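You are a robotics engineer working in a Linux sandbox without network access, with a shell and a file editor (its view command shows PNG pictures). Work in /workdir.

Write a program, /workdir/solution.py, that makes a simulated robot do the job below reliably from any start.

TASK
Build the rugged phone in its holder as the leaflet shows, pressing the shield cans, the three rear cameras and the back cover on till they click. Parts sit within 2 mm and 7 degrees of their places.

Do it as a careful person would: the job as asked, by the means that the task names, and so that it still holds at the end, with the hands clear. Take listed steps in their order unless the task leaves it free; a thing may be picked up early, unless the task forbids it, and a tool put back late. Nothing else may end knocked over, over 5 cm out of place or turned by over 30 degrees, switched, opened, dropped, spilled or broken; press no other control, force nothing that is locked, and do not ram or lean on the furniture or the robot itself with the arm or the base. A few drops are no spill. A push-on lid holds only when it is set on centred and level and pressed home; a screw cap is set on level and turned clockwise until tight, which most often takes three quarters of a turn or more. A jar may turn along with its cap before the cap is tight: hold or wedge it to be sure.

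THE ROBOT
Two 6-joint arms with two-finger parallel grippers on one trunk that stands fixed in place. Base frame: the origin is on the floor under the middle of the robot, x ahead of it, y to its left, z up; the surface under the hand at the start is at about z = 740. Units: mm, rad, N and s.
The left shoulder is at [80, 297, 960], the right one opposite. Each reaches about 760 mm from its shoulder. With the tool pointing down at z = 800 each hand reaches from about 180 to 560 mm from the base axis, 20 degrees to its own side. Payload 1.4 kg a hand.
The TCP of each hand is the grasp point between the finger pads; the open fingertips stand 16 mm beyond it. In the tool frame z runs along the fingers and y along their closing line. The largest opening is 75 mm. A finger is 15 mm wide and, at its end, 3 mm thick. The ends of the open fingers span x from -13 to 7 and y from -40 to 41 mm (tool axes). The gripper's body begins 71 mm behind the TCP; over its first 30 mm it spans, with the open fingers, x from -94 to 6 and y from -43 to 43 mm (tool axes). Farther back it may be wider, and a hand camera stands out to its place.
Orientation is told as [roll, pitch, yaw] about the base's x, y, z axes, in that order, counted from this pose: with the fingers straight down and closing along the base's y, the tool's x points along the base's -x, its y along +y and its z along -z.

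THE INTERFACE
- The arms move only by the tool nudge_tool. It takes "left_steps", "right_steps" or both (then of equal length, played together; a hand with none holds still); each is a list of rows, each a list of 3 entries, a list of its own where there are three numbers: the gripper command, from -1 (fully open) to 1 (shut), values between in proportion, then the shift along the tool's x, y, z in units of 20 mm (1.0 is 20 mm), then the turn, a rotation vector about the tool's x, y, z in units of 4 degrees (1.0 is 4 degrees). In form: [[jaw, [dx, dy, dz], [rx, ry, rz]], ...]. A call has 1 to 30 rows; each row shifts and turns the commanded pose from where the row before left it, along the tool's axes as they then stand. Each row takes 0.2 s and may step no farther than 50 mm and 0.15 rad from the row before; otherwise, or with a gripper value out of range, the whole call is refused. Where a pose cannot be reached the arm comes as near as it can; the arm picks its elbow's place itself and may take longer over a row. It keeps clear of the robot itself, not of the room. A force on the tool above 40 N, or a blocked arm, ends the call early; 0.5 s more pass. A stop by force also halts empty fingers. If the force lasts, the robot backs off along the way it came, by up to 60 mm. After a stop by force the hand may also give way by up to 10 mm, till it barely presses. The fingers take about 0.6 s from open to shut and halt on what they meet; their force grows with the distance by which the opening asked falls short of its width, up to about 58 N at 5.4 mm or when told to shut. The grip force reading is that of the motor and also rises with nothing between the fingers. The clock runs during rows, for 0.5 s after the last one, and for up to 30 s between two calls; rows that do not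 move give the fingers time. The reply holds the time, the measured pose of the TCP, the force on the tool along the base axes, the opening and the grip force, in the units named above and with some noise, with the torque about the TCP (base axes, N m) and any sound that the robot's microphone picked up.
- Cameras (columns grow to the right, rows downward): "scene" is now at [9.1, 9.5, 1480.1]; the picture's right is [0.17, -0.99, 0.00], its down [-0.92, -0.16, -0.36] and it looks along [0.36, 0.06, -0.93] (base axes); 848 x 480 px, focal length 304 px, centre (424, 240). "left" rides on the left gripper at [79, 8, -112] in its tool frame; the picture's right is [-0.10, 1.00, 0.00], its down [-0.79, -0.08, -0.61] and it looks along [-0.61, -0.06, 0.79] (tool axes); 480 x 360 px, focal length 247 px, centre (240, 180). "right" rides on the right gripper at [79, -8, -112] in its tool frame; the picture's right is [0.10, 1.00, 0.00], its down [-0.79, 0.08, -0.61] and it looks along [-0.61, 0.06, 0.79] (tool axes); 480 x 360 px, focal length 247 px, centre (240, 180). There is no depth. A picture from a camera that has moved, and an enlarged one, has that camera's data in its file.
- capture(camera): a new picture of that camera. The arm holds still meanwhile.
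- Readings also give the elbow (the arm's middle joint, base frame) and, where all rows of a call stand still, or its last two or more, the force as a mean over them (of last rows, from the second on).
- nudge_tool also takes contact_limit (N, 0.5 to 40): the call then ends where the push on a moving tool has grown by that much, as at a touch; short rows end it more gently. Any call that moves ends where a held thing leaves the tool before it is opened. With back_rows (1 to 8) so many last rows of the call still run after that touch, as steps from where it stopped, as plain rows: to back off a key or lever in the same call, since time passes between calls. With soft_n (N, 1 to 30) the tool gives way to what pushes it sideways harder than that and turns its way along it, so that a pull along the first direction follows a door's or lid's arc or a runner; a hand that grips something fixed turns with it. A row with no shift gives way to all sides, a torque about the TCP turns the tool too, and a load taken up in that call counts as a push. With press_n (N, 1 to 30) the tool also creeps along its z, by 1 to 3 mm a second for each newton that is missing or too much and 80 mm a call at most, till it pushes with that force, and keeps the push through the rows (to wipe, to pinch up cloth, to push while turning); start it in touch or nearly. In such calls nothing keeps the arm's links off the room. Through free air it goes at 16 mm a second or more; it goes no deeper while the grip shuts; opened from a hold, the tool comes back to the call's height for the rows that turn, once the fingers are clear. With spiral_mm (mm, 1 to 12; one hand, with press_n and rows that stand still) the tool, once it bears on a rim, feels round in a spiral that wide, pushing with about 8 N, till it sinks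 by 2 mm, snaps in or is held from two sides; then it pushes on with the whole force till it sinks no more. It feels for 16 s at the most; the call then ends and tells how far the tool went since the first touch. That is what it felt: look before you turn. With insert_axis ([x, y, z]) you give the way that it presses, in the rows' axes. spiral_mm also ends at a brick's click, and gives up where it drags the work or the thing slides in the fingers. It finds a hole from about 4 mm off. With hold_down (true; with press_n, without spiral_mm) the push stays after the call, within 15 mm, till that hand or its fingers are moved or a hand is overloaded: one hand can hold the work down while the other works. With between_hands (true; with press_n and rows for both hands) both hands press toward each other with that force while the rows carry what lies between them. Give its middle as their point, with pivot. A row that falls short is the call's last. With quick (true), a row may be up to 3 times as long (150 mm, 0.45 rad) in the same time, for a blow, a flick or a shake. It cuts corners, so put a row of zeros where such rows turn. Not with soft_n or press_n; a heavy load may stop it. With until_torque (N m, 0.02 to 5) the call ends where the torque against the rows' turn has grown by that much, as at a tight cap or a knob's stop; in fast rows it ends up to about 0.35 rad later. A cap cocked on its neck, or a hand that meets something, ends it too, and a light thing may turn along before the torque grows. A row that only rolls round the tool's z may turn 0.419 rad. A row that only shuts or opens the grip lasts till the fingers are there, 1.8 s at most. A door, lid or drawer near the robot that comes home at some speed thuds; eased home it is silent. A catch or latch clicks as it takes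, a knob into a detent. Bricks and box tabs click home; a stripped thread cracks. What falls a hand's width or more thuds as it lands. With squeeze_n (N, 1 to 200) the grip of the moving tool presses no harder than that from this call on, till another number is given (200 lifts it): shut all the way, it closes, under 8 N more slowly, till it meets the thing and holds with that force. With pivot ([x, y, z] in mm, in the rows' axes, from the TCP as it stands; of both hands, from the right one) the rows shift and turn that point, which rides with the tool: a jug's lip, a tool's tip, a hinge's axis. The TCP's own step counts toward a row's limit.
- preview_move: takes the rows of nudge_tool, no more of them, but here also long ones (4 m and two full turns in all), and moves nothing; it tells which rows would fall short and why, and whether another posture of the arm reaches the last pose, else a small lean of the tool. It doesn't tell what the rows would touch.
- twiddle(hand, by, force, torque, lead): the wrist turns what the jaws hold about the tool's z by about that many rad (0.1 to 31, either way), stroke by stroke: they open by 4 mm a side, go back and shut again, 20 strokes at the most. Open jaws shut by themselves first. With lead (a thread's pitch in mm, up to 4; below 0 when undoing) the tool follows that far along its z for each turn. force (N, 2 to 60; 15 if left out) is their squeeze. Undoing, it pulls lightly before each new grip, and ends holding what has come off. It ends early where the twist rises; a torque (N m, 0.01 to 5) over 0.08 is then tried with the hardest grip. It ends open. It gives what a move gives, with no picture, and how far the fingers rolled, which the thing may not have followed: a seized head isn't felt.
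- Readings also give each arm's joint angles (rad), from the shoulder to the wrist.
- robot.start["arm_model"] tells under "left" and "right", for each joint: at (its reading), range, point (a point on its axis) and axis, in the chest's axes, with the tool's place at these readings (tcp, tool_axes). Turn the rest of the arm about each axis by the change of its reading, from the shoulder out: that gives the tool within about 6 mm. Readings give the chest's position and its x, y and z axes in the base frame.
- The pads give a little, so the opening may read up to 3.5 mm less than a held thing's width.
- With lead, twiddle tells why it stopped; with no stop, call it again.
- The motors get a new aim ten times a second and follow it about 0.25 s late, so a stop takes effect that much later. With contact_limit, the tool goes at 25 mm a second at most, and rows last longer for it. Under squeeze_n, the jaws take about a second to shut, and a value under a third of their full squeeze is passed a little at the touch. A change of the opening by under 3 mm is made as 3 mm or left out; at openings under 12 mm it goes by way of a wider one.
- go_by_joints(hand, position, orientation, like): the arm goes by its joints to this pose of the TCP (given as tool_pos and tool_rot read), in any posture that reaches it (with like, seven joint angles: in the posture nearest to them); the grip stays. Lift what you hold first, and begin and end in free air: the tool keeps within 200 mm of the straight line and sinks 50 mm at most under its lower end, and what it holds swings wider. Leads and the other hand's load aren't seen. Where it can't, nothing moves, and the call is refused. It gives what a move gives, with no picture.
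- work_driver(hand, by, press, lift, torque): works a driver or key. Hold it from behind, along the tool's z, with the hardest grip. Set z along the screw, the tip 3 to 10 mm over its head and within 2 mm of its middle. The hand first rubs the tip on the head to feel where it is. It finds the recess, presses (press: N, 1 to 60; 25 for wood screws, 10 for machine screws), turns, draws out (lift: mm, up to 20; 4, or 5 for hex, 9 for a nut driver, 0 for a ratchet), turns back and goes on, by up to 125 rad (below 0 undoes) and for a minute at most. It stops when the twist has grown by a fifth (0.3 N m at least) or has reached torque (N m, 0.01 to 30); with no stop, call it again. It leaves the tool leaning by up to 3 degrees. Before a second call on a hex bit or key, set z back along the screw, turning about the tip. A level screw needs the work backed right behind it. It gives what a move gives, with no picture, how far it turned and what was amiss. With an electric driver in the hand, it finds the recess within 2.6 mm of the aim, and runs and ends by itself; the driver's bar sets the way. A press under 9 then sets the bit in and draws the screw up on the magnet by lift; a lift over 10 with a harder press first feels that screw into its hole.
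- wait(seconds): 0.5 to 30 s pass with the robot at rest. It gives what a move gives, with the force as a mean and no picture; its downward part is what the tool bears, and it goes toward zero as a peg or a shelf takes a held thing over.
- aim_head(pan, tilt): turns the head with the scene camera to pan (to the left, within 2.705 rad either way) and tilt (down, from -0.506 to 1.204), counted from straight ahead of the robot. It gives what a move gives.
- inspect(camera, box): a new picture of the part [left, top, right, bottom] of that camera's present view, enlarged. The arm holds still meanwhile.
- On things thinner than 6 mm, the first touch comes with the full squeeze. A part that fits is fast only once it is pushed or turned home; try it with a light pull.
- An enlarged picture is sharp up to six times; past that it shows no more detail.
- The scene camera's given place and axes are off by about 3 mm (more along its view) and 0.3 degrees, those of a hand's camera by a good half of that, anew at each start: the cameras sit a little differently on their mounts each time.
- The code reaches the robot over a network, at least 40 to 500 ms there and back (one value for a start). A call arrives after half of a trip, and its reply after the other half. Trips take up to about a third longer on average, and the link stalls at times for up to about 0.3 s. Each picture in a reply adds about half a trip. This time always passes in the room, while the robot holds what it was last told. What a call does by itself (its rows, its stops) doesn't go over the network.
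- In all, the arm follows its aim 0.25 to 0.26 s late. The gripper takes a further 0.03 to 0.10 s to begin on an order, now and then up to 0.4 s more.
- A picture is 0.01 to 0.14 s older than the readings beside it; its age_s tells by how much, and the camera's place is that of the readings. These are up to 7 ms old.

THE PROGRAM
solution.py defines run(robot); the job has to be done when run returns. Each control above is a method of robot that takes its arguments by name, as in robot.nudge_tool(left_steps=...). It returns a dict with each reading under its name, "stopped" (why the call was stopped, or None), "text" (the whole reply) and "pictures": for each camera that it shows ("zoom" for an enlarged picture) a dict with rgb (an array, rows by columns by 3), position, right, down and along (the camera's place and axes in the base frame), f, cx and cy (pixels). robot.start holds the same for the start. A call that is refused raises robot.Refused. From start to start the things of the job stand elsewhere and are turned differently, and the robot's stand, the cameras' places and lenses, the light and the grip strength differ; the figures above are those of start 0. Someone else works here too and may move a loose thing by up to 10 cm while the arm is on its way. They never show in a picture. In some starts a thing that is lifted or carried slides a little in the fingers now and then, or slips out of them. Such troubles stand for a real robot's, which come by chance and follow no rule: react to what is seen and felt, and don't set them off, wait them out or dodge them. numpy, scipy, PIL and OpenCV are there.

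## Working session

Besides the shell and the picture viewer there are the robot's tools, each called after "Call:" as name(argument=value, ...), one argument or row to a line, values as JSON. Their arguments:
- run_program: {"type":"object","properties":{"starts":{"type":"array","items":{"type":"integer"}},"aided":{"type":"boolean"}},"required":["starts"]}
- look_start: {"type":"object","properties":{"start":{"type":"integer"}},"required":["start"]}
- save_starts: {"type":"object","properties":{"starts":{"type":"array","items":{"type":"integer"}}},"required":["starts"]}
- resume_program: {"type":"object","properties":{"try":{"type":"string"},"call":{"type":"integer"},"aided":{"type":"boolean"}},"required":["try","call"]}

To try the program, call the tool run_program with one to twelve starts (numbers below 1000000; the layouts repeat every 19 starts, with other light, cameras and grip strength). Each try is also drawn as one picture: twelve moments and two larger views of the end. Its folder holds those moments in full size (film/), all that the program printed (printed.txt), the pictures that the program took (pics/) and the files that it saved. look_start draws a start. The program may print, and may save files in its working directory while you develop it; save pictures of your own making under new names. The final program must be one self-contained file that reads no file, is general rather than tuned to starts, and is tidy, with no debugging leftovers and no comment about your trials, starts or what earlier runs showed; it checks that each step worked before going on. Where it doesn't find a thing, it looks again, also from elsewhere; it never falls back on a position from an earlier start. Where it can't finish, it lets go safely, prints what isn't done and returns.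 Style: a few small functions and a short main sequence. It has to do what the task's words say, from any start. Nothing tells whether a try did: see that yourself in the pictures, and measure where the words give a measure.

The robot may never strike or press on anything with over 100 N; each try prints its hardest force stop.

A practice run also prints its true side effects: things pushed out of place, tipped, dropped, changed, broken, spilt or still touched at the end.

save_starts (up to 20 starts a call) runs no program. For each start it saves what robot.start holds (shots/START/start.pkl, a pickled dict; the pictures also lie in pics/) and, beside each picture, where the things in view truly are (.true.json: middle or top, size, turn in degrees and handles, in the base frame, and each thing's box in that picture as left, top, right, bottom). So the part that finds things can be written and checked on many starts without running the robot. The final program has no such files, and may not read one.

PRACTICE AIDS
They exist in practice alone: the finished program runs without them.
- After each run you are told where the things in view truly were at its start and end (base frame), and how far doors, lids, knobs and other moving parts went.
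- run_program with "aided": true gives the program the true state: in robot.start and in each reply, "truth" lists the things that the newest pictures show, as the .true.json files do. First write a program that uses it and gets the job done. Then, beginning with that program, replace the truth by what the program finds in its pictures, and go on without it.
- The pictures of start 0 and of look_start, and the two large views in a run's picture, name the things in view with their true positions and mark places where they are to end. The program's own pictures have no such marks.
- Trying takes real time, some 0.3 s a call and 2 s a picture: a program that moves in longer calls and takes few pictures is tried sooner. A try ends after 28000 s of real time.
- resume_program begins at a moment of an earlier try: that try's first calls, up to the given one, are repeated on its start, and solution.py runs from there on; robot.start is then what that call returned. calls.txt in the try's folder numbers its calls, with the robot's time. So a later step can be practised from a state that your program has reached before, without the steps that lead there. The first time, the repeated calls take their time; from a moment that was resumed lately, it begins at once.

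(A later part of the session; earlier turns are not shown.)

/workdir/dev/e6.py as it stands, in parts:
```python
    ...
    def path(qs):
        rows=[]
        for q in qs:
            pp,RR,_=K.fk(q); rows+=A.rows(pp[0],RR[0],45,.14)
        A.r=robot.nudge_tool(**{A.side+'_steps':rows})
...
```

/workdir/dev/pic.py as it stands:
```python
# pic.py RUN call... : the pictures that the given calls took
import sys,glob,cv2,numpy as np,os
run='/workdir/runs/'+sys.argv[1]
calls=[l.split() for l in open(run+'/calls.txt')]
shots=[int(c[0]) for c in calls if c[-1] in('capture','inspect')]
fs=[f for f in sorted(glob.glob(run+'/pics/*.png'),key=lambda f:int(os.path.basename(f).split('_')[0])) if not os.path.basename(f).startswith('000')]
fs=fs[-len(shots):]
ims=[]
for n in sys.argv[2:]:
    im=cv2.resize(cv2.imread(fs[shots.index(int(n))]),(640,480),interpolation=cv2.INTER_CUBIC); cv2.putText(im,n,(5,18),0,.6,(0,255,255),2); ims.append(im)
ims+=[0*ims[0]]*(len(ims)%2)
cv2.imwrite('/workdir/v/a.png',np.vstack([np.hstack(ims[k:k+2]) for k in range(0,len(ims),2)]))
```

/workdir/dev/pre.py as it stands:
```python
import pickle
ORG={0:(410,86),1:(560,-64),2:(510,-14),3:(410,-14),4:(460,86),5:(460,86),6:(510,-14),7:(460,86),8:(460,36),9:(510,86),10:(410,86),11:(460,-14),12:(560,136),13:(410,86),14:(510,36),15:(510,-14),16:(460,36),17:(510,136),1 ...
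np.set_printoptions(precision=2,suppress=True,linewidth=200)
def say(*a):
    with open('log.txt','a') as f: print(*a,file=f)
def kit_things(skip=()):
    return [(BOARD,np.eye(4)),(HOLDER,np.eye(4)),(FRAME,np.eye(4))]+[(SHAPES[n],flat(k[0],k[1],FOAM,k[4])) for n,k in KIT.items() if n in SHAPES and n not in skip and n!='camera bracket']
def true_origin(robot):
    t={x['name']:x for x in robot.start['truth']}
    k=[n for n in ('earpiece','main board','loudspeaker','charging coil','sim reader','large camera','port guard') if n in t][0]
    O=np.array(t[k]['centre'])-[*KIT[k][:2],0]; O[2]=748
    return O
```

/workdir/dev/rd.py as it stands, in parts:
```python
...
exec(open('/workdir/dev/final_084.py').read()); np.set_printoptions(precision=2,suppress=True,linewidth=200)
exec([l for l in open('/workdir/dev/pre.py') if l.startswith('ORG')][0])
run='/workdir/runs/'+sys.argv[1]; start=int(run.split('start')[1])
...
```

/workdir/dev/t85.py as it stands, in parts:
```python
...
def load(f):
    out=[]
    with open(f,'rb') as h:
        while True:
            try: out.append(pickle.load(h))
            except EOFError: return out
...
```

Call:
run_program(
  starts=[208,209,210,211,212,213,214,215,216,217],
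)

```text
start 208: the program ran to its end; ended at 1839 s after 918 calls; force stops 0; side effects: none; picture: runs/085_start208/film.png
truly, at the start (base frame, mm): earpiece middle [553.0, 311.0, 759.0], turned 0.0 degrees; selfie camera middle [553.0, 361.0, 759.0], turned -90.0 degrees; headphone socket middle [553.0, 408.0, 759.0], turned -90.0 degrees; loudspeaker middle [553.0, -169.0, 759.0], turned -90.0 degrees; vibration motor middle [553.0, -229.0, 759.0], turned -90.0 degrees; sim reader middle [488.0, -169.0, 759.0], turned 0.0 degrees; antenna strip middle [498.0, -229.0, 759.0], turned -90.0 degrees; antenna strip middle [453.0, -229.0, 759.0], turned -90.0 degrees; main board middle [513.0, 246.0, 758.0], turned -90.0 degrees; camera bracket middle [328.0, 305.0, 751.0], turned -129.0 degrees; charge port board middle [383.0, -169.0, 758.0], turned -90.0 degrees; port guard middle [383.0, -229.0, 759.0], turned -90.0 degrees; flat battery middle [523.0, -82.0, 760.0], turned -90.0 degrees; charging coil middle [388.0, -84.0, 758.0], turned -90.0 degrees; long shield can middle [483.0, 311.0, 758.0], turned -90.0 degrees; short shield can middle [483.0, 361.0, 758.0], turned 0.0 degrees
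truly, at the end (base frame, mm): rugged back cover middle [510.0, 86.0, 775.0], turned -90.0 degrees; phone job board middle [448.0, 86.0, 752.0], turned -90.0 degrees

start 209: the program ran to its end; ended at 1571 s after 966 calls; force stops 0; side effects: none; picture: runs/085_start209/film.png
truly, at the start (base frame, mm): earpiece middle [453.0, 311.0, 759.0], turned 0.0 degrees; selfie camera middle [453.0, 361.0, 759.0], turned -90.0 degrees; headphone socket middle [453.0, 408.0, 759.0], turned -90.0 degrees; loudspeaker middle [453.0, -169.0, 759.0], turned -90.0 degrees; vibration motor middle [453.0, -229.0, 759.0], turned -90.0 degrees; sim reader middle [388.0, -169.0, 759.0], turned 0.0 degrees; antenna strip middle [398.0, -229.0, 759.0], turned -90.0 degrees; antenna strip middle [353.0, -229.0, 759.0], turned -90.0 degrees; main board middle [413.0, 246.0, 758.0], turned -90.0 degrees; camera bracket middle [216.0, 283.0, 751.0], turned -20.0 degrees; charge port board middle [283.0, -169.0, 758.0], turned -90.0 degrees; port guard middle [283.0, -229.0, 759.0], turned -90.0 degrees; flat battery middle [423.0, -82.0, 760.0], turned -90.0 degrees; charging coil middle [288.0, -84.0, 758.0], turned -90.0 degrees; long shield can middle [383.0, 311.0, 758.0], turned -90.0 degrees; short shield can middle [383.0, 361.0, 758.0], turned 0.0 degrees
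truly, at the end (base frame, mm): rugged back cover middle [410.0, 86.0, 775.0], turned -90.0 degrees; phone job board middle [348.0, 86.0, 752.0], turned -90.0 degrees; rugged phone frame middle [410.0, 86.0, 767.0], turned -90.0 degrees

start 210: the program ran to its end; ended at 1900 s after 1036 calls; force stops 0; side effects: none; picture: runs/085_start210/film.png
truly, at the start (base frame, mm): earpiece middle [603.0, 161.0, 759.0], turned 0.0 degrees; selfie camera middle [603.0, 211.0, 759.0], turned -90.0 degrees; headphone socket middle [603.0, 258.0, 759.0], turned -90.0 degrees; loudspeaker middle [603.0, -319.0, 759.0], turned -90.0 degrees; vibration motor middle [603.0, -379.0, 759.0], turned -90.0 degrees; sim reader middle [538.0, -319.0, 759.0], turned 0.0 degrees; antenna strip middle [548.0, -379.0, 759.0], turned -90.0 degrees; antenna strip middle [503.0, -379.0, 759.0], turned -90.0 degrees; main board middle [563.0, 96.0, 758.0], turned -90.0 degrees; camera bracket middle [406.0, 291.0, 749.0], turned 93.0 degrees; charge port board middle [433.0, -319.0, 758.0], turned -90.0 degrees; port guard middle [433.0, -379.0, 759.0], turned -90.0 degrees; flat battery middle [573.0, -232.0, 760.0], turned -90.0 degrees; charging coil middle [438.0, -234.0, 758.0], turned -90.0 degrees; long shield can middle [533.0, 161.0, 758.0], turned -90.0 degrees; short shield can middle [533.0, 211.0, 758.0], turned 0.0 degrees
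truly, at the end (base frame, mm): earpiece middle [560.0, 10.0, 767.0], turned -90.0 degrees; selfie camera middle [587.0, 10.0, 767.0], turned -90.0 degrees; headphone socket middle [535.0, 10.0, 767.0], turned -89.0 degrees; loudspeaker middle [540.0, -120.0, 767.0], turned -90.0 degrees; vibration motor middle [566.0, -120.0, 767.0], turned -90.0 degrees; sim reader middle [587.0, -120.0, 766.0], turned -90.0 degrees; antenna strip middle [593.0, -50.0, 767.0], turned -90.0 degrees; antenna strip middle [528.0, -98.0, 767.0], turned -90.0 degrees; main board middle [561.0, -16.0, 768.0], turned -90.0 degrees; camera bracket middle [561.0, -16.0, 771.0], turned -90.0 degrees; charge port board middle [561.0, -138.0, 768.0], turned -90.0 degrees; port guard middle [560.0, -138.0, 770.0], turned -90.0 degrees; flat battery middle [561.0, -72.0, 767.0], turned -90.0 degrees; charging coil middle [561.0, -73.0, 773.0], turned -90.0 degrees; large camera middle [538.0, -10.0, 772.0], turned -90.0 degrees; medium camera middle [562.0, -10.0, 772.0], turned -91.0 degrees

start 211: the program ran to its end; ended at 1541 s after 844 calls; force stops 0; side effects: none; picture: runs/085_start211/film.png
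truly, at the start (base frame, mm): earpiece middle [553.0, 211.0, 759.0], turned 0.0 degrees; selfie camera middle [553.0, 261.0, 759.0], turned -90.0 degrees; headphone socket middle [553.0, 308.0, 759.0], turned -90.0 degrees; loudspeaker middle [553.0, -269.0, 759.0], turned -90.0 degrees; vibration motor middle [553.0, -329.0, 759.0], turned -90.0 degrees; sim reader middle [488.0, -269.0, 759.0], turned 0.0 degrees; antenna strip middle [498.0, -329.0, 759.0], turned -90.0 degrees; antenna strip middle [453.0, -329.0, 759.0], turned -90.0 degrees; main board middle [513.0, 146.0, 758.0], turned -90.0 degrees; camera bracket middle [354.0, 327.0, 751.0], turned 157.0 degrees; charge port board middle [383.0, -269.0, 758.0], turned -90.0 degrees; port guard middle [383.0, -329.0, 759.0], turned -90.0 degrees; flat battery middle [523.0, -182.0, 760.0], turned -90.0 degrees; charging coil middle [388.0, -184.0, 758.0], turned -90.0 degrees; long shield can middle [483.0, 211.0, 758.0], turned -90.0 degrees; short shield can middle [483.0, 261.0, 758.0], turned 0.0 degrees
truly, at the end (base frame, mm): earpiece middle [510.0, 60.0, 767.0], turned -90.0 degrees; selfie camera middle [536.0, 60.0, 767.0], turned -89.0 degrees; headphone socket middle [484.0, 59.0, 767.0], turned -90.0 degrees; loudspeaker middle [489.0, -71.0, 767.0], turned -91.0 degrees; vibration motor middle [515.0, -71.0, 767.0], turned -93.0 degrees; antenna strip middle [543.0, -1.0, 767.0], turned -89.0 degrees; antenna strip middle [477.0, -49.0, 767.0], turned -90.0 degrees; main board middle [510.0, 33.0, 768.0], turned -90.0 degrees; camera bracket middle [510.0, 34.0, 771.0], turned -90.0 degrees; charge port board middle [510.0, -88.0, 768.0], turned -89.0 degrees; port guard middle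 [510.0, -88.0, 770.0], turned -90.0 degrees; flat battery middle [510.0, -23.0, 767.0], turned -90.0 degrees; charging coil middle [510.0, -24.0, 773.0], turned -90.0 degrees; large camera middle [487.0, 39.0, 772.0], turned -89.0 degrees; medium camera middle [511.0, 40.0, 772.0], turned -90.0 degrees; small camera middle [532.0, 40.0, 772.0], turned -91.0 degrees

start 212: the program ran to its end; ended at 1477 s after 919 calls; force stops 0; side effects: none; picture: runs/085_start212/film.png
truly, at the start (base frame, mm): earpiece middle [453.0, 211.0, 759.0], turned 0.0 degrees; selfie camera middle [453.0, 261.0, 759.0], turned -90.0 degrees; headphone socket middle [453.0, 308.0, 759.0], turned -90.0 degrees; loudspeaker middle [453.0, -269.0, 759.0], turned -90.0 degrees; vibration motor middle [453.0, -329.0, 759.0], turned -90.0 degrees; sim reader middle [388.0, -269.0, 759.0], turned 0.0 degrees; antenna strip middle [398.0, -329.0, 759.0], turned -90.0 degrees; antenna strip middle [353.0, -329.0, 759.0], turned -90.0 degrees; main board middle [413.0, 146.0, 758.0], turned -90.0 degrees; camera bracket middle [239.0, 233.0, 751.0], turned 78.0 degrees; charge port board middle [283.0, -269.0, 758.0], turned -90.0 degrees; port guard middle [283.0, -329.0, 759.0], turned -90.0 degrees; flat battery middle [423.0, -182.0, 760.0], turned -90.0 degrees; charging coil middle [288.0, -184.0, 758.0], turned -90.0 degrees; long shield can middle [383.0, 211.0, 758.0], turned -90.0 degrees; short shield can middle [383.0, 261.0, 758.0], turned 0.0 degrees
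truly, at the end (base frame, mm): earpiece middle [410.0, 60.0, 767.0], turned -90.0 degrees; selfie camera middle [436.0, 60.0, 767.0], turned -93.0 degrees; headphone socket middle [385.0, 60.0, 767.0], turned -90.0 degrees; loudspeaker middle [389.0, -71.0, 767.0], turned -91.0 degrees; vibration motor middle [415.0, -71.0, 767.0], turned -89.0 degrees; sim reader middle [436.0, -71.0, 766.0], turned -92.0 degrees; antenna strip middle [443.0, 0.0, 767.0], turned -90.0 degrees; antenna strip middle [378.0, -48.0, 767.0], turned -90.0 degrees; main board middle [411.0, 33.0, 768.0], turned -90.0 degrees; camera bracket middle [411.0, 33.0, 771.0], turned -91.0 degrees; charge port board middle [410.0, -88.0, 768.0], turned -90.0 degrees; port guard middle [411.0, -88.0, 770.0], turned -90.0 degrees; flat battery middle [411.0, -22.0, 767.0], turned -90.0 degrees; charging coil middle [410.0, -24.0, 773.0], turned -90.0 degrees; large camera middle [388.0, 40.0, 772.0], turned -90.0 degrees; medium camera middle [412.0, 40.0, 772.0], turned -90.0 degrees
Trying the far antenna strip again: the far antenna strip lies amiss.

start 213: the program ran to its end; ended at 1391 s after 847 calls; force stops 0; side effects: none; picture: runs/085_start213/film.png
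truly, at the start (base frame, mm): earpiece middle [503.0, 311.0, 759.0], turned 0.0 degrees; selfie camera middle [503.0, 361.0, 759.0], turned -90.0 degrees; headphone socket middle [503.0, 408.0, 759.0], turned -90.0 degrees; loudspeaker middle [503.0, -169.0, 759.0], turned -90.0 degrees; vibration motor middle [503.0, -229.0, 759.0], turned -90.0 degrees; sim reader middle [438.0, -169.0, 759.0], turned 0.0 degrees; antenna strip middle [448.0, -229.0, 759.0], turned -90.0 degrees; antenna strip middle [403.0, -229.0, 759.0], turned -90.0 degrees; main board middle [463.0, 246.0, 758.0], turned -90.0 degrees; camera bracket middle [379.0, 231.0, 753.0], turned 175.0 degrees; charge port board middle [333.0, -169.0, 758.0], turned -90.0 degrees; port guard middle [333.0, -229.0, 759.0], turned -90.0 degrees; flat battery middle [473.0, -82.0, 760.0], turned -90.0 degrees; charging coil middle [338.0, -84.0, 758.0], turned -90.0 degrees; long shield can middle [433.0, 311.0, 758.0], turned -90.0 degrees; short shield can middle [433.0, 361.0, 758.0], turned 0.0 degrees
truly, at the end (base frame, mm): rugged back cover middle [460.0, 86.0, 775.0], turned -90.0 degrees; phone job board middle [398.0, 86.0, 752.0], turned -90.0 degrees; rugged phone frame middle [460.0, 86.0, 767.0], turned -90.0 degrees

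start 214: the program ran to its end; ended at 1430 s after 899 calls; force stops 0; side effects: none; picture: runs/085_start214/film.png
truly, at the start (base frame, mm): earpiece middle [503.0, 311.0, 759.0], turned 0.0 degrees; selfie camera middle [503.0, 361.0, 759.0], turned -90.0 degrees; headphone socket middle [503.0, 408.0, 759.0], turned -90.0 degrees; loudspeaker middle [503.0, -169.0, 759.0], turned -90.0 degrees; vibration motor middle [503.0, -229.0, 759.0], turned -90.0 degrees; sim reader middle [438.0, -169.0, 759.0], turned 0.0 degrees; antenna strip middle [448.0, -229.0, 759.0], turned -90.0 degrees; antenna strip middle [403.0, -229.0, 759.0], turned -90.0 degrees; main board middle [463.0, 246.0, 758.0], turned -90.0 degrees; camera bracket middle [438.0, 424.0, 751.0], turned -64.0 degrees; charge port board middle [333.0, -169.0, 758.0], turned -90.0 degrees; port guard middle [333.0, -229.0, 759.0], turned -90.0 degrees; flat battery middle [473.0, -82.0, 760.0], turned -90.0 degrees; charging coil middle [338.0, -84.0, 758.0], turned -90.0 degrees; long shield can middle [433.0, 311.0, 758.0], turned -90.0 degrees; short shield can middle [433.0, 361.0, 758.0], turned 0.0 degrees
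truly, at the end (base frame, mm): earpiece middle [460.0, 160.0, 767.0], turned -90.0 degrees; selfie camera middle [487.0, 160.0, 767.0], turned -90.0 degrees; loudspeaker middle [439.0, 29.0, 767.0], turned -90.0 degrees; vibration motor middle [465.0, 29.0, 767.0], turned -91.0 degrees; sim reader middle [486.0, 29.0, 766.0], turned -92.0 degrees; antenna strip middle [492.0, 100.0, 767.0], turned -91.0 degrees; antenna strip middle [403.0, -229.0, 759.0], turned -90.0 degrees; main board middle [460.0, 133.0, 768.0], turned -90.0 degrees; camera bracket middle [460.0, 133.0, 771.0], turned -90.0 degrees; charge port board middle [461.0, 11.0, 768.0], turned -90.0 degrees; port guard middle [461.0, 12.0, 770.0], turned -91.0 degrees; flat battery middle [473.0, -82.0, 760.0], turned -90.0 degrees; charging coil middle [338.0, -84.0, 758.0], turned -90.0 degrees; large camera middle [437.0, 139.0, 772.0], turned -90.0 degrees; medium camera middle [461.0, 140.0, 772.0], turned -90.0 degrees; small camera middle [483.0, 140.0, 772.0], turned -90.0 degrees
Trying the far antenna strip again: the far antenna strip lies amiss.
Trying the far antenna strip again: no grip suits the far antenna strip.
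Trying the far antenna strip again: no grip suits the far antenna strip.
Trying the far antenna strip again: the fingers missed the far antenna strip.
Trying the far antenna strip again: no grip suits the far antenna strip.
Trying the far antenna strip again: no grip suits the far antenna strip.
Trying the far antenna strip again: no grip suits the far antenna strip.
Trying the far antenna strip again: no grip suits the far antenna strip.
Trying the far antenna strip again: no grip suits the far antenna strip.
Stopped because the far antenna strip does not go in. Not fitted: far antenna strip, near antenna strip, battery, charging coil, back cover.

start 215: the program ran to its end; ended at 1521 s after 820 calls; force stops 0; side effects: none; picture: runs/085_start215/film.png
truly, at the start (base frame, mm): earpiece middle [553.0, 211.0, 759.0], turned 0.0 degrees; selfie camera middle [553.0, 261.0, 759.0], turned -90.0 degrees; headphone socket middle [553.0, 308.0, 759.0], turned -90.0 degrees; loudspeaker middle [553.0, -269.0, 759.0], turned -90.0 degrees; vibration motor middle [553.0, -329.0, 759.0], turned -90.0 degrees; sim reader middle [488.0, -269.0, 759.0], turned 0.0 degrees; antenna strip middle [498.0, -329.0, 759.0], turned -90.0 degrees; antenna strip middle [453.0, -329.0, 759.0], turned -90.0 degrees; main board middle [513.0, 146.0, 758.0], turned -90.0 degrees; camera bracket middle [295.0, 186.0, 751.0], turned -35.0 degrees; charge port board middle [383.0, -269.0, 758.0], turned -90.0 degrees; port guard middle [383.0, -329.0, 759.0], turned -90.0 degrees; flat battery middle [523.0, -182.0, 760.0], turned -90.0 degrees; charging coil middle [388.0, -184.0, 758.0], turned -90.0 degrees; long shield can middle [483.0, 211.0, 758.0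], turned -90.0 degrees; short shield can middle [483.0, 261.0, 758.0], turned 0.0 degrees
truly, at the end (base frame, mm): earpiece middle [511.0, 59.0, 767.0], turned -90.0 degrees; selfie camera middle [537.0, 60.0, 767.0], turned -90.0 degrees; headphone socket middle [485.0, 59.0, 767.0], turned -90.0 degrees; loudspeaker middle [489.0, -71.0, 767.0], turned -89.0 degrees; vibration motor middle [516.0, -71.0, 767.0], turned -90.0 degrees; antenna strip middle [543.0, -1.0, 767.0], turned -90.0 degrees; antenna strip middle [478.0, -48.0, 767.0], turned -90.0 degrees; main board middle [511.0, 33.0, 768.0], turned -90.0 degrees; camera bracket middle [510.0, 33.0, 771.0], turned -91.0 degrees; charge port board middle [510.0, -89.0, 768.0], turned -89.0 degrees; port guard middle [510.0, -89.0, 770.0], turned -90.0 degrees; flat battery middle [510.0, -23.0, 767.0], turned -90.0 degrees; charging coil middle [511.0, -24.0, 773.0], turned -90.0 degrees; large camera middle [488.0, 40.0, 772.0], turned -90.0 degrees; medium camera middle [512.0, 39.0, 772.0], turned -93.0 degrees; small camera middle [533.0, 39.0, 772.0], turned -90.0 degrees

start 216: the program ran to its end; ended at 1925 s after 1176 calls; force stops 0; side effects: none; picture: runs/085_start216/film.png
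truly, at the start (base frame, mm): earpiece middle [503.0, 311.0, 759.0], turned 0.0 degrees; selfie camera middle [503.0, 361.0, 759.0], turned -90.0 degrees; headphone socket middle [503.0, 408.0, 759.0], turned -90.0 degrees; loudspeaker middle [503.0, -169.0, 759.0], turned -90.0 degrees; vibration motor middle [503.0, -229.0, 759.0], turned -90.0 degrees; sim reader middle [438.0, -169.0, 759.0], turned 0.0 degrees; antenna strip middle [448.0, -229.0, 759.0], turned -90.0 degrees; antenna strip middle [403.0, -229.0, 759.0], turned -90.0 degrees; main board middle [463.0, 246.0, 758.0], turned -90.0 degrees; camera bracket middle [282.0, 428.0, 751.0], turned 118.0 degrees; charge port board middle [333.0, -169.0, 758.0], turned -90.0 degrees; port guard middle [333.0, -229.0, 759.0], turned -90.0 degrees; flat battery middle [473.0, -82.0, 760.0], turned -90.0 degrees; charging coil middle [338.0, -84.0, 758.0], turned -90.0 degrees; long shield can middle [433.0, 311.0, 758.0], turned -90.0 degrees; short shield can middle [433.0, 361.0, 758.0], turned 0.0 degrees
truly, at the end (base frame, mm): rugged back cover middle [460.0, 86.0, 775.0], turned -90.0 degrees; phone job board middle [398.0, 86.0, 752.0], turned -90.0 degrees; rugged phone frame middle [460.0, 86.0, 767.0], turned -90.0 degrees

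start 217: the program ran to its end; ended at 1666 s after 952 calls; force stops 0; side effects: none; picture: runs/085_start217/film.png
truly, at the start (base frame, mm): earpiece middle [503.0, 261.0, 759.0], turned 0.0 degrees; selfie camera middle [503.0, 311.0, 759.0], turned -90.0 degrees; headphone socket middle [503.0, 358.0, 759.0], turned -90.0 degrees; loudspeaker middle [503.0, -219.0, 759.0], turned -90.0 degrees; vibration motor middle [503.0, -279.0, 759.0], turned -90.0 degrees; sim reader middle [438.0, -219.0, 759.0], turned 0.0 degrees; antenna strip middle [448.0, -279.0, 759.0], turned -90.0 degrees; antenna strip middle [403.0, -279.0, 759.0], turned -90.0 degrees; main board middle [463.0, 196.0, 758.0], turned -90.0 degrees; camera bracket middle [299.0, 296.0, 751.0], turned -106.0 degrees; charge port board middle [333.0, -219.0, 758.0], turned -90.0 degrees; port guard middle [333.0, -279.0, 759.0], turned -90.0 degrees; flat battery middle [473.0, -132.0, 760.0], turned -90.0 degrees; charging coil middle [338.0, -134.0, 758.0], turned -90.0 degrees; long shield can middle [433.0, 261.0, 758.0], turned -90.0 degrees; short shield can middle [433.0, 311.0, 758.0], turned 0.0 degrees
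truly, at the end (base frame, mm): rugged back cover middle [460.0, 36.0, 775.0], turned -90.0 degrees; phone job board middle [398.0, 36.0, 752.0], turned -90.0 degrees
```

```bash
cd /workdir; cmp solution.py dev/final_085.py && echo same; python3 - <<'E'
import cv2,numpy as np
ims=[]
for s in range(208,218):
    im=cv2.imread('runs/085_start%d/film.png'%s)[618:982,0:640].copy(); cv2.putText(im,str(s),(5,24),0,.9,(0,0,255),2); ims.append(im)
cv2.imwrite('v/b.png',np.vstack([np.hstack(ims[k:k+2]) for k in range(0,10,2)]))
E
awk '$2>1000' runs/085_start214/calls.txt | awk '{printf "%s:%s ", $1,substr($4,1,1)}' | fold -w 220; echo; python3 dev/rd.py 085_start214 690 900 | cut -c1-60 | head -50
```

```text
same
725:n 726:g 727:p 728:n 729:c 730:i 731:n 732:n 733:n 734:c 735:i 736:n 737:n 738:c 739:i 740:n 741:g 742:n 743:c 744:i 745:n 746:c 747:i 748:n 749:n 750:n 751:g 752:n 753:c 754:i 755:n 756:n 757:n 758:c 759:i 760:n 761:
n 762:c 763:i 764:n 765:g 766:p 767:n 768:g 769:p 770:n 771:n 772:c 773:i 774:n 775:n 776:n 777:c 778:i 779:n 780:c 781:i 782:n 783:n 784:n 785:g 786:n 787:c 788:i 789:n 790:n 791:c 792:i 793:n 794:n 795:c 796:i 797:n 79
8:g 799:n 800:c 801:i 802:g 803:n 804:c 805:i 806:g 807:n 808:c 809:i 810:g 811:n 812:c 813:i 814:g 815:n 816:c 817:i 818:g 819:n 820:c 821:i 822:g 823:n 824:c 825:i 826:n 827:n 828:n 829:c 830:i 831:n 832:c 833:i 834:n 
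835:n 836:n 837:c 838:i 839:n 840:c 841:i 842:n 843:n 844:w 845:n 846:n 847:n 848:g 849:n 850:n 851:c 852:i 853:g 854:n 855:c 856:i 857:g 858:n 859:c 860:i 861:g 862:n 863:c 864:i 865:g 866:n 867:c 868:i 869:g 870:n 871:
c 872:i 873:g 874:n 875:c 876:i 877:g 878:n 879:c 880:i 881:g 882:n 883:c 884:i 885:g 886:n 887:c 888:i 889:g 890:n 891:c 892:i 893:g 894:n 895:c 896:i 897:g 898:p 899:n 
697 right [  2.62 -66.95  41.36] yaw 93 tilt 20 q [ 0.65  0.
704 right [  3.12 -68.24  22.13] yaw 93 tilt 21 q [ 0.64  0.
708 right [  3.46 -68.99  34.04] yaw 93 tilt 19 q [ 0.65  0.
717 right [-127.25 -314.87   26.49] yaw 3 tilt 20 q [0.28 0.
721 right [-126.12 -315.49   13.35] yaw 2 tilt 21 q [0.29 0.
729 right [  3.38 -71.36  44.13] yaw 3 tilt 21 q [0.69 0.92 
734 right [  1.   -71.41  28.04] yaw 3 tilt 21 q [0.69 0.94 
738 right [ -0.8  -72.19  37.98] yaw 2 tilt 21 q [0.71 0.93 
743 right [ -12.02 -314.91   24.76] yaw 3 tilt 5 q [0.18 0.7
746 right [ -14.05 -315.02   11.07] yaw 3 tilt 6 q [0.18 0.7
753 right [ -62.68 -139.32   13.9 ] yaw 3 tilt 6 q [0.6  0.8
758 right [ -62.58 -137.5     5.27] yaw 3 tilt 6 q [0.6  0.8
762 right [ -63.29 -138.6    16.7 ] yaw 3 tilt 6 q [0.61 0.8
772 left [ -62.15 -142.54   19.98] yaw -88 tilt 12 q [ 0.83 
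777 left [ -62.48 -143.44    5.23] yaw -88 tilt 12 q [ 0.83 
780 left [ -62.44 -142.98    6.17] yaw -88 tilt 12 q [ 0.83 
787 left [31.26 12.62 30.05] yaw -88 tilt 12 q [ 0.45  0.94 
791 left [32.23 14.23 19.43] yaw -88 tilt 12 q [ 0.45  0.95 
795 left [31.59 16.07 30.14] yaw -88 tilt 10 q [ 0.45  0.94 
800 left [30.37 51.75 69.11] yaw 2 tilt 10 q [0.34 0.82 1.24
804 left [  3.48 -17.56  74.12] yaw -43 tilt 12 q [ 0.52  0.
808 left [32.81 51.56 75.04] yaw 2 tilt 11 q [0.34 0.81 1.23
812 left [  2.83 -16.64  75.53] yaw -43 tilt 11 q [ 0.52  0.
816 left [34.05 51.95 76.74] yaw 2 tilt 11 q [0.34 0.81 1.22
820 left [  2.05 -16.45  75.49] yaw -43 tilt 11 q [ 0.52  0.
824 left [30.57 11.93 37.02] yaw -88 tilt 3 q [ 0.7   0.7   
829 left [28.02 12.12 22.78] yaw -87 tilt 4 q [ 0.7   0.74  
832 left [28.01 10.91 22.87] yaw -85 tilt 5 q [ 0.7   0.74  
837 left [28.83 15.21 23.  ] yaw -85 tilt 5 q [ 0.69  0.74  
840 left [28.89 17.01 23.  ] yaw -85 tilt 4 q [ 0.69  0.73  
851 left [30.66 53.97 74.82] yaw 2 tilt 10 q [0.33 0.8  1.25
855 left [  3.08 -15.1   74.45] yaw -43 tilt 11 q [ 0.51  0.
859 left [31.97 50.73 69.86] yaw 2 tilt 10 q [0.34 0.82 1.23
863 left [  3.69 -16.44  74.83] yaw -43 tilt 11 q [ 0.51  0.
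867 left [33.89 51.27 72.98] yaw 2 tilt 11 q [0.34 0.82 1.22
871 left [  5.07 -16.86  77.12] yaw -43 tilt 12 q [ 0.51  0.
875 left [32.33 51.   71.76] yaw 2 tilt 10 q [0.34 0.82 1.22
879 left [  5.4  -17.33  76.06] yaw -43 tilt 12 q [ 0.52  0.
883 left [33.34 50.37 75.  ] yaw 2 tilt 10 q [0.34 0.82 1.22
887 left [  4.61 -17.45  74.25] yaw -43 tilt 11 q [ 0.51  0.
891 left [32.3  51.88 75.06] yaw 2 tilt 10 q [0.34 0.82 1.22
895 left [  4.83 -16.19  75.98] yaw -43 tilt 12 q [ 0.51  0.
```

View /workdir/v/b.png

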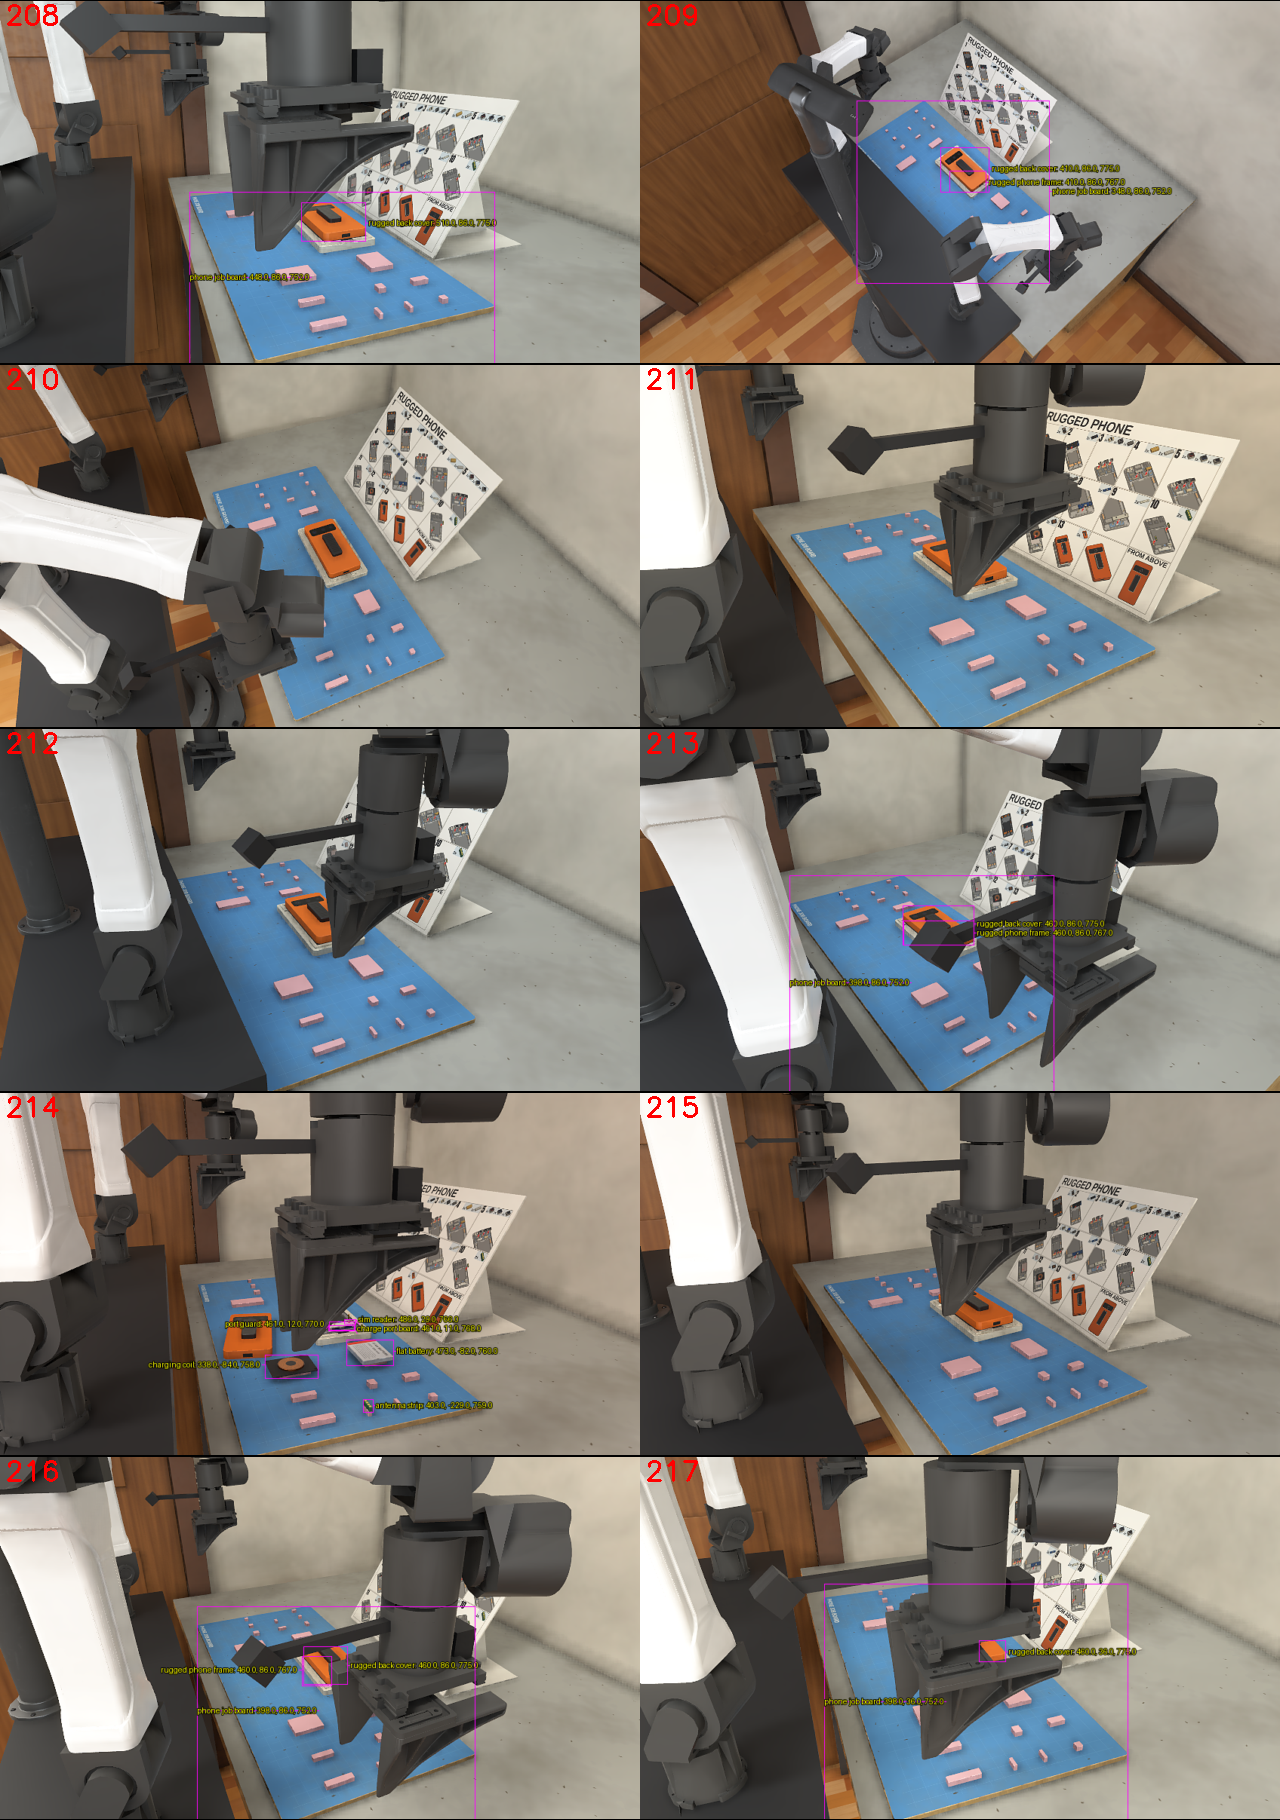

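```bash
cd /workdir; python3 dev/pic.py 085_start214 792 796 801 805 825 841
```

```text
(no output)
```

View /workdir/v/a.png

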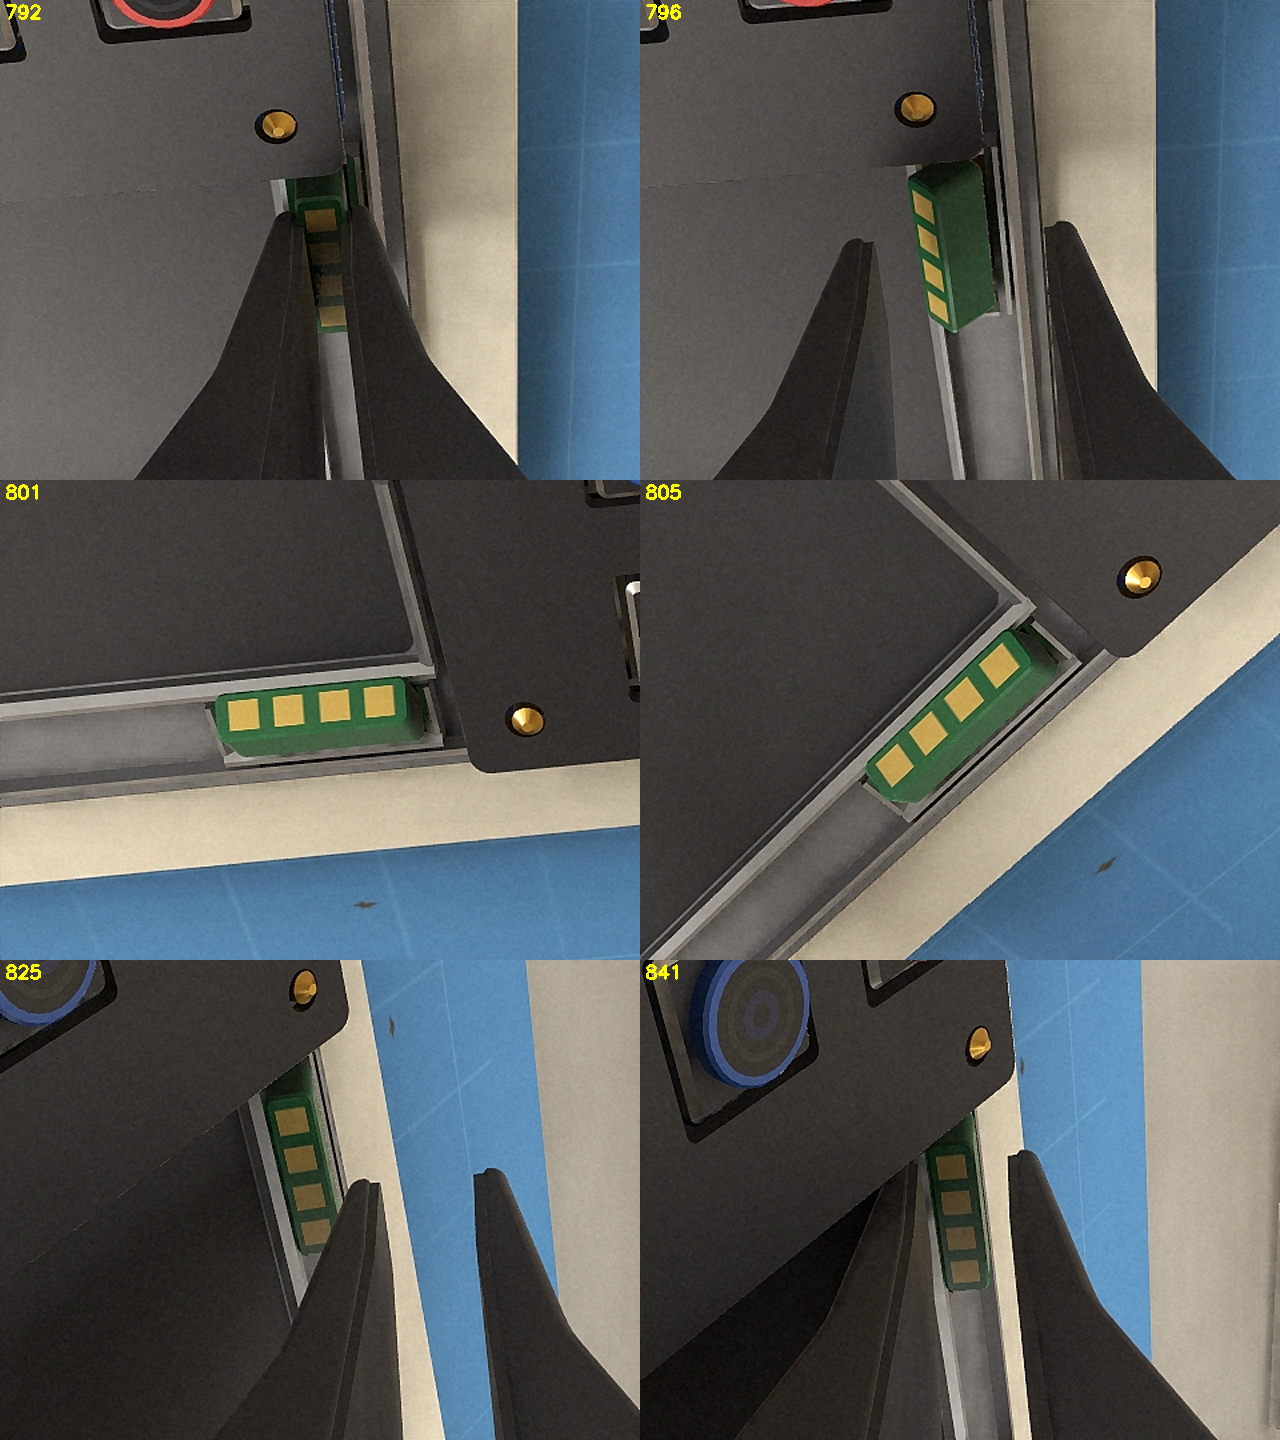

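```bash
cd /workdir; cat > dev/inside.py <<'E'
# inside.py RUNPREFIX : the phone as last seen from above before the cover went on
import sys,glob,json,os,cv2,numpy as np
exec([l for l in open('/workdir/dev/pre.py') if l.startswith('ORG')][0])
ims=[]
for run in sorted(glob.glob('/workdir/runs/%s_start*'%sys.argv[1])):
    s=int(run.split('start')[1]); O=np.array([*ORG[s%19],748.]); best=[]
    fs=sorted(glob.glob(run+'/pics/*_left.json')+glob.glob(run+'/pics/*_right.json'),key=lambda f:int(os.path.basename(f).split('_')[0]))
    for f in fs[::-1][:70]:
        j=json.load(open(f)); j=j['camera'] if isinstance(j.get('camera'),dict) else j
        R=np.array([j['right'],j['down'],j['along']]); P=O+np.array([(-62,105,22),(62,105,22),(62,-105,22),(-62,-105,22)]); p=(P-j['position'])@R.T
        if p[:,2].min()<20: continue
        uv=p[:,:2]/p[:,2:]*j['f']+(j['cx'],j['cy']); H=cv2.getPerspectiveTransform(np.float32(uv),np.float32([(0,0),(320,0),(320,540),(0,540)]))
        im=cv2.warpPerspective(cv2.imread(f[:-4]+'png'),H,(320,540),flags=cv2.INTER_CUBIC); c=im[40:500,50:270].astype(float)
        orange=((c[...,2]>1.7*c[...,1])&(c[...,2]>120)&(c[...,2]>2.3*c[...,0])).mean(); coil=im[250:340,120:200].astype(float); coil=(coil[...,2]>1.4*coil[...,0]).mean()
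        if orange<.15 and j['position'][2]>915 and np.linalg.norm(np.array(j['position'][:2])-O[:2])<170 and coil>.3: best.append((c.mean(),len(best),im))
        if len(best)==9: break
    im=max(best)[2] if best else np.zeros((540,320,3),np.uint8); cv2.putText(im,str(s),(5,24),0,.9,(0,0,255),2); ims.append(im)
ims+=[0*ims[0]]*(-len(ims)%5)
cv2.imwrite('/workdir/v/a.png',np.vstack([np.hstack(ims[k:k+5]) for k in range(0,len(ims),5)]))
E
python3 dev/inside.py 085; python3 dev/rd.py 085_start212 690 790 | cut -c1-60 | head -30
```

```text
692 right [-34.2  -30.71  19.83] yaw 89 tilt 8 q [ 0.71  0.7
696 right [-33.98 -32.78  32.42] yaw 89 tilt 7 q [ 0.72  0.7
705 left [-27.29  64.8   76.27] yaw -2 tilt 12 q [0.64 0.57 
709 left [-2.14 64.57 76.17] yaw -2 tilt 12 q [0.61 0.65 1.5
713 left [23.27 65.53 75.16] yaw -2 tilt 12 q [0.57 0.73 1.3
717 left [-1.86 38.38 75.9 ] yaw -2 tilt 12 q [0.65 0.72 1.3
725 right [-18.24 -51.82  76.47] yaw -1 tilt 10 q [0.58 0.59
729 right [  5.6  -53.12  74.09] yaw -2 tilt 10 q [0.54 0.67
733 right [ 24.71 -53.53  72.31] yaw -1 tilt 10 q [0.52 0.73
737 right [ -1.1  -70.99  75.75] yaw -2 tilt 9 q [0.52 0.62 
741 right [25.69 16.12 73.65] yaw -1 tilt 15 q [0.67 0.83 1.
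745 right [-33.22 -29.57  72.  ] yaw -2 tilt 9 q [0.64 0.61 
749 right [  12.44 -168.49   22.91] yaw 88 tilt 7 q [ 0.37  
752 right [  10.75 -169.56    9.86] yaw 89 tilt 8 q [ 0.36  
759 right [ -4.   -10.18  37.39] yaw 88 tilt 6 q [ 0.71  0.8
763 right [-1.31 -7.95 20.9 ] yaw 88 tilt 7 q [ 0.7   0.89  
767 right [ 0.28 -8.67 35.1 ] yaw 88 tilt 6 q [ 0.71  0.88  
```

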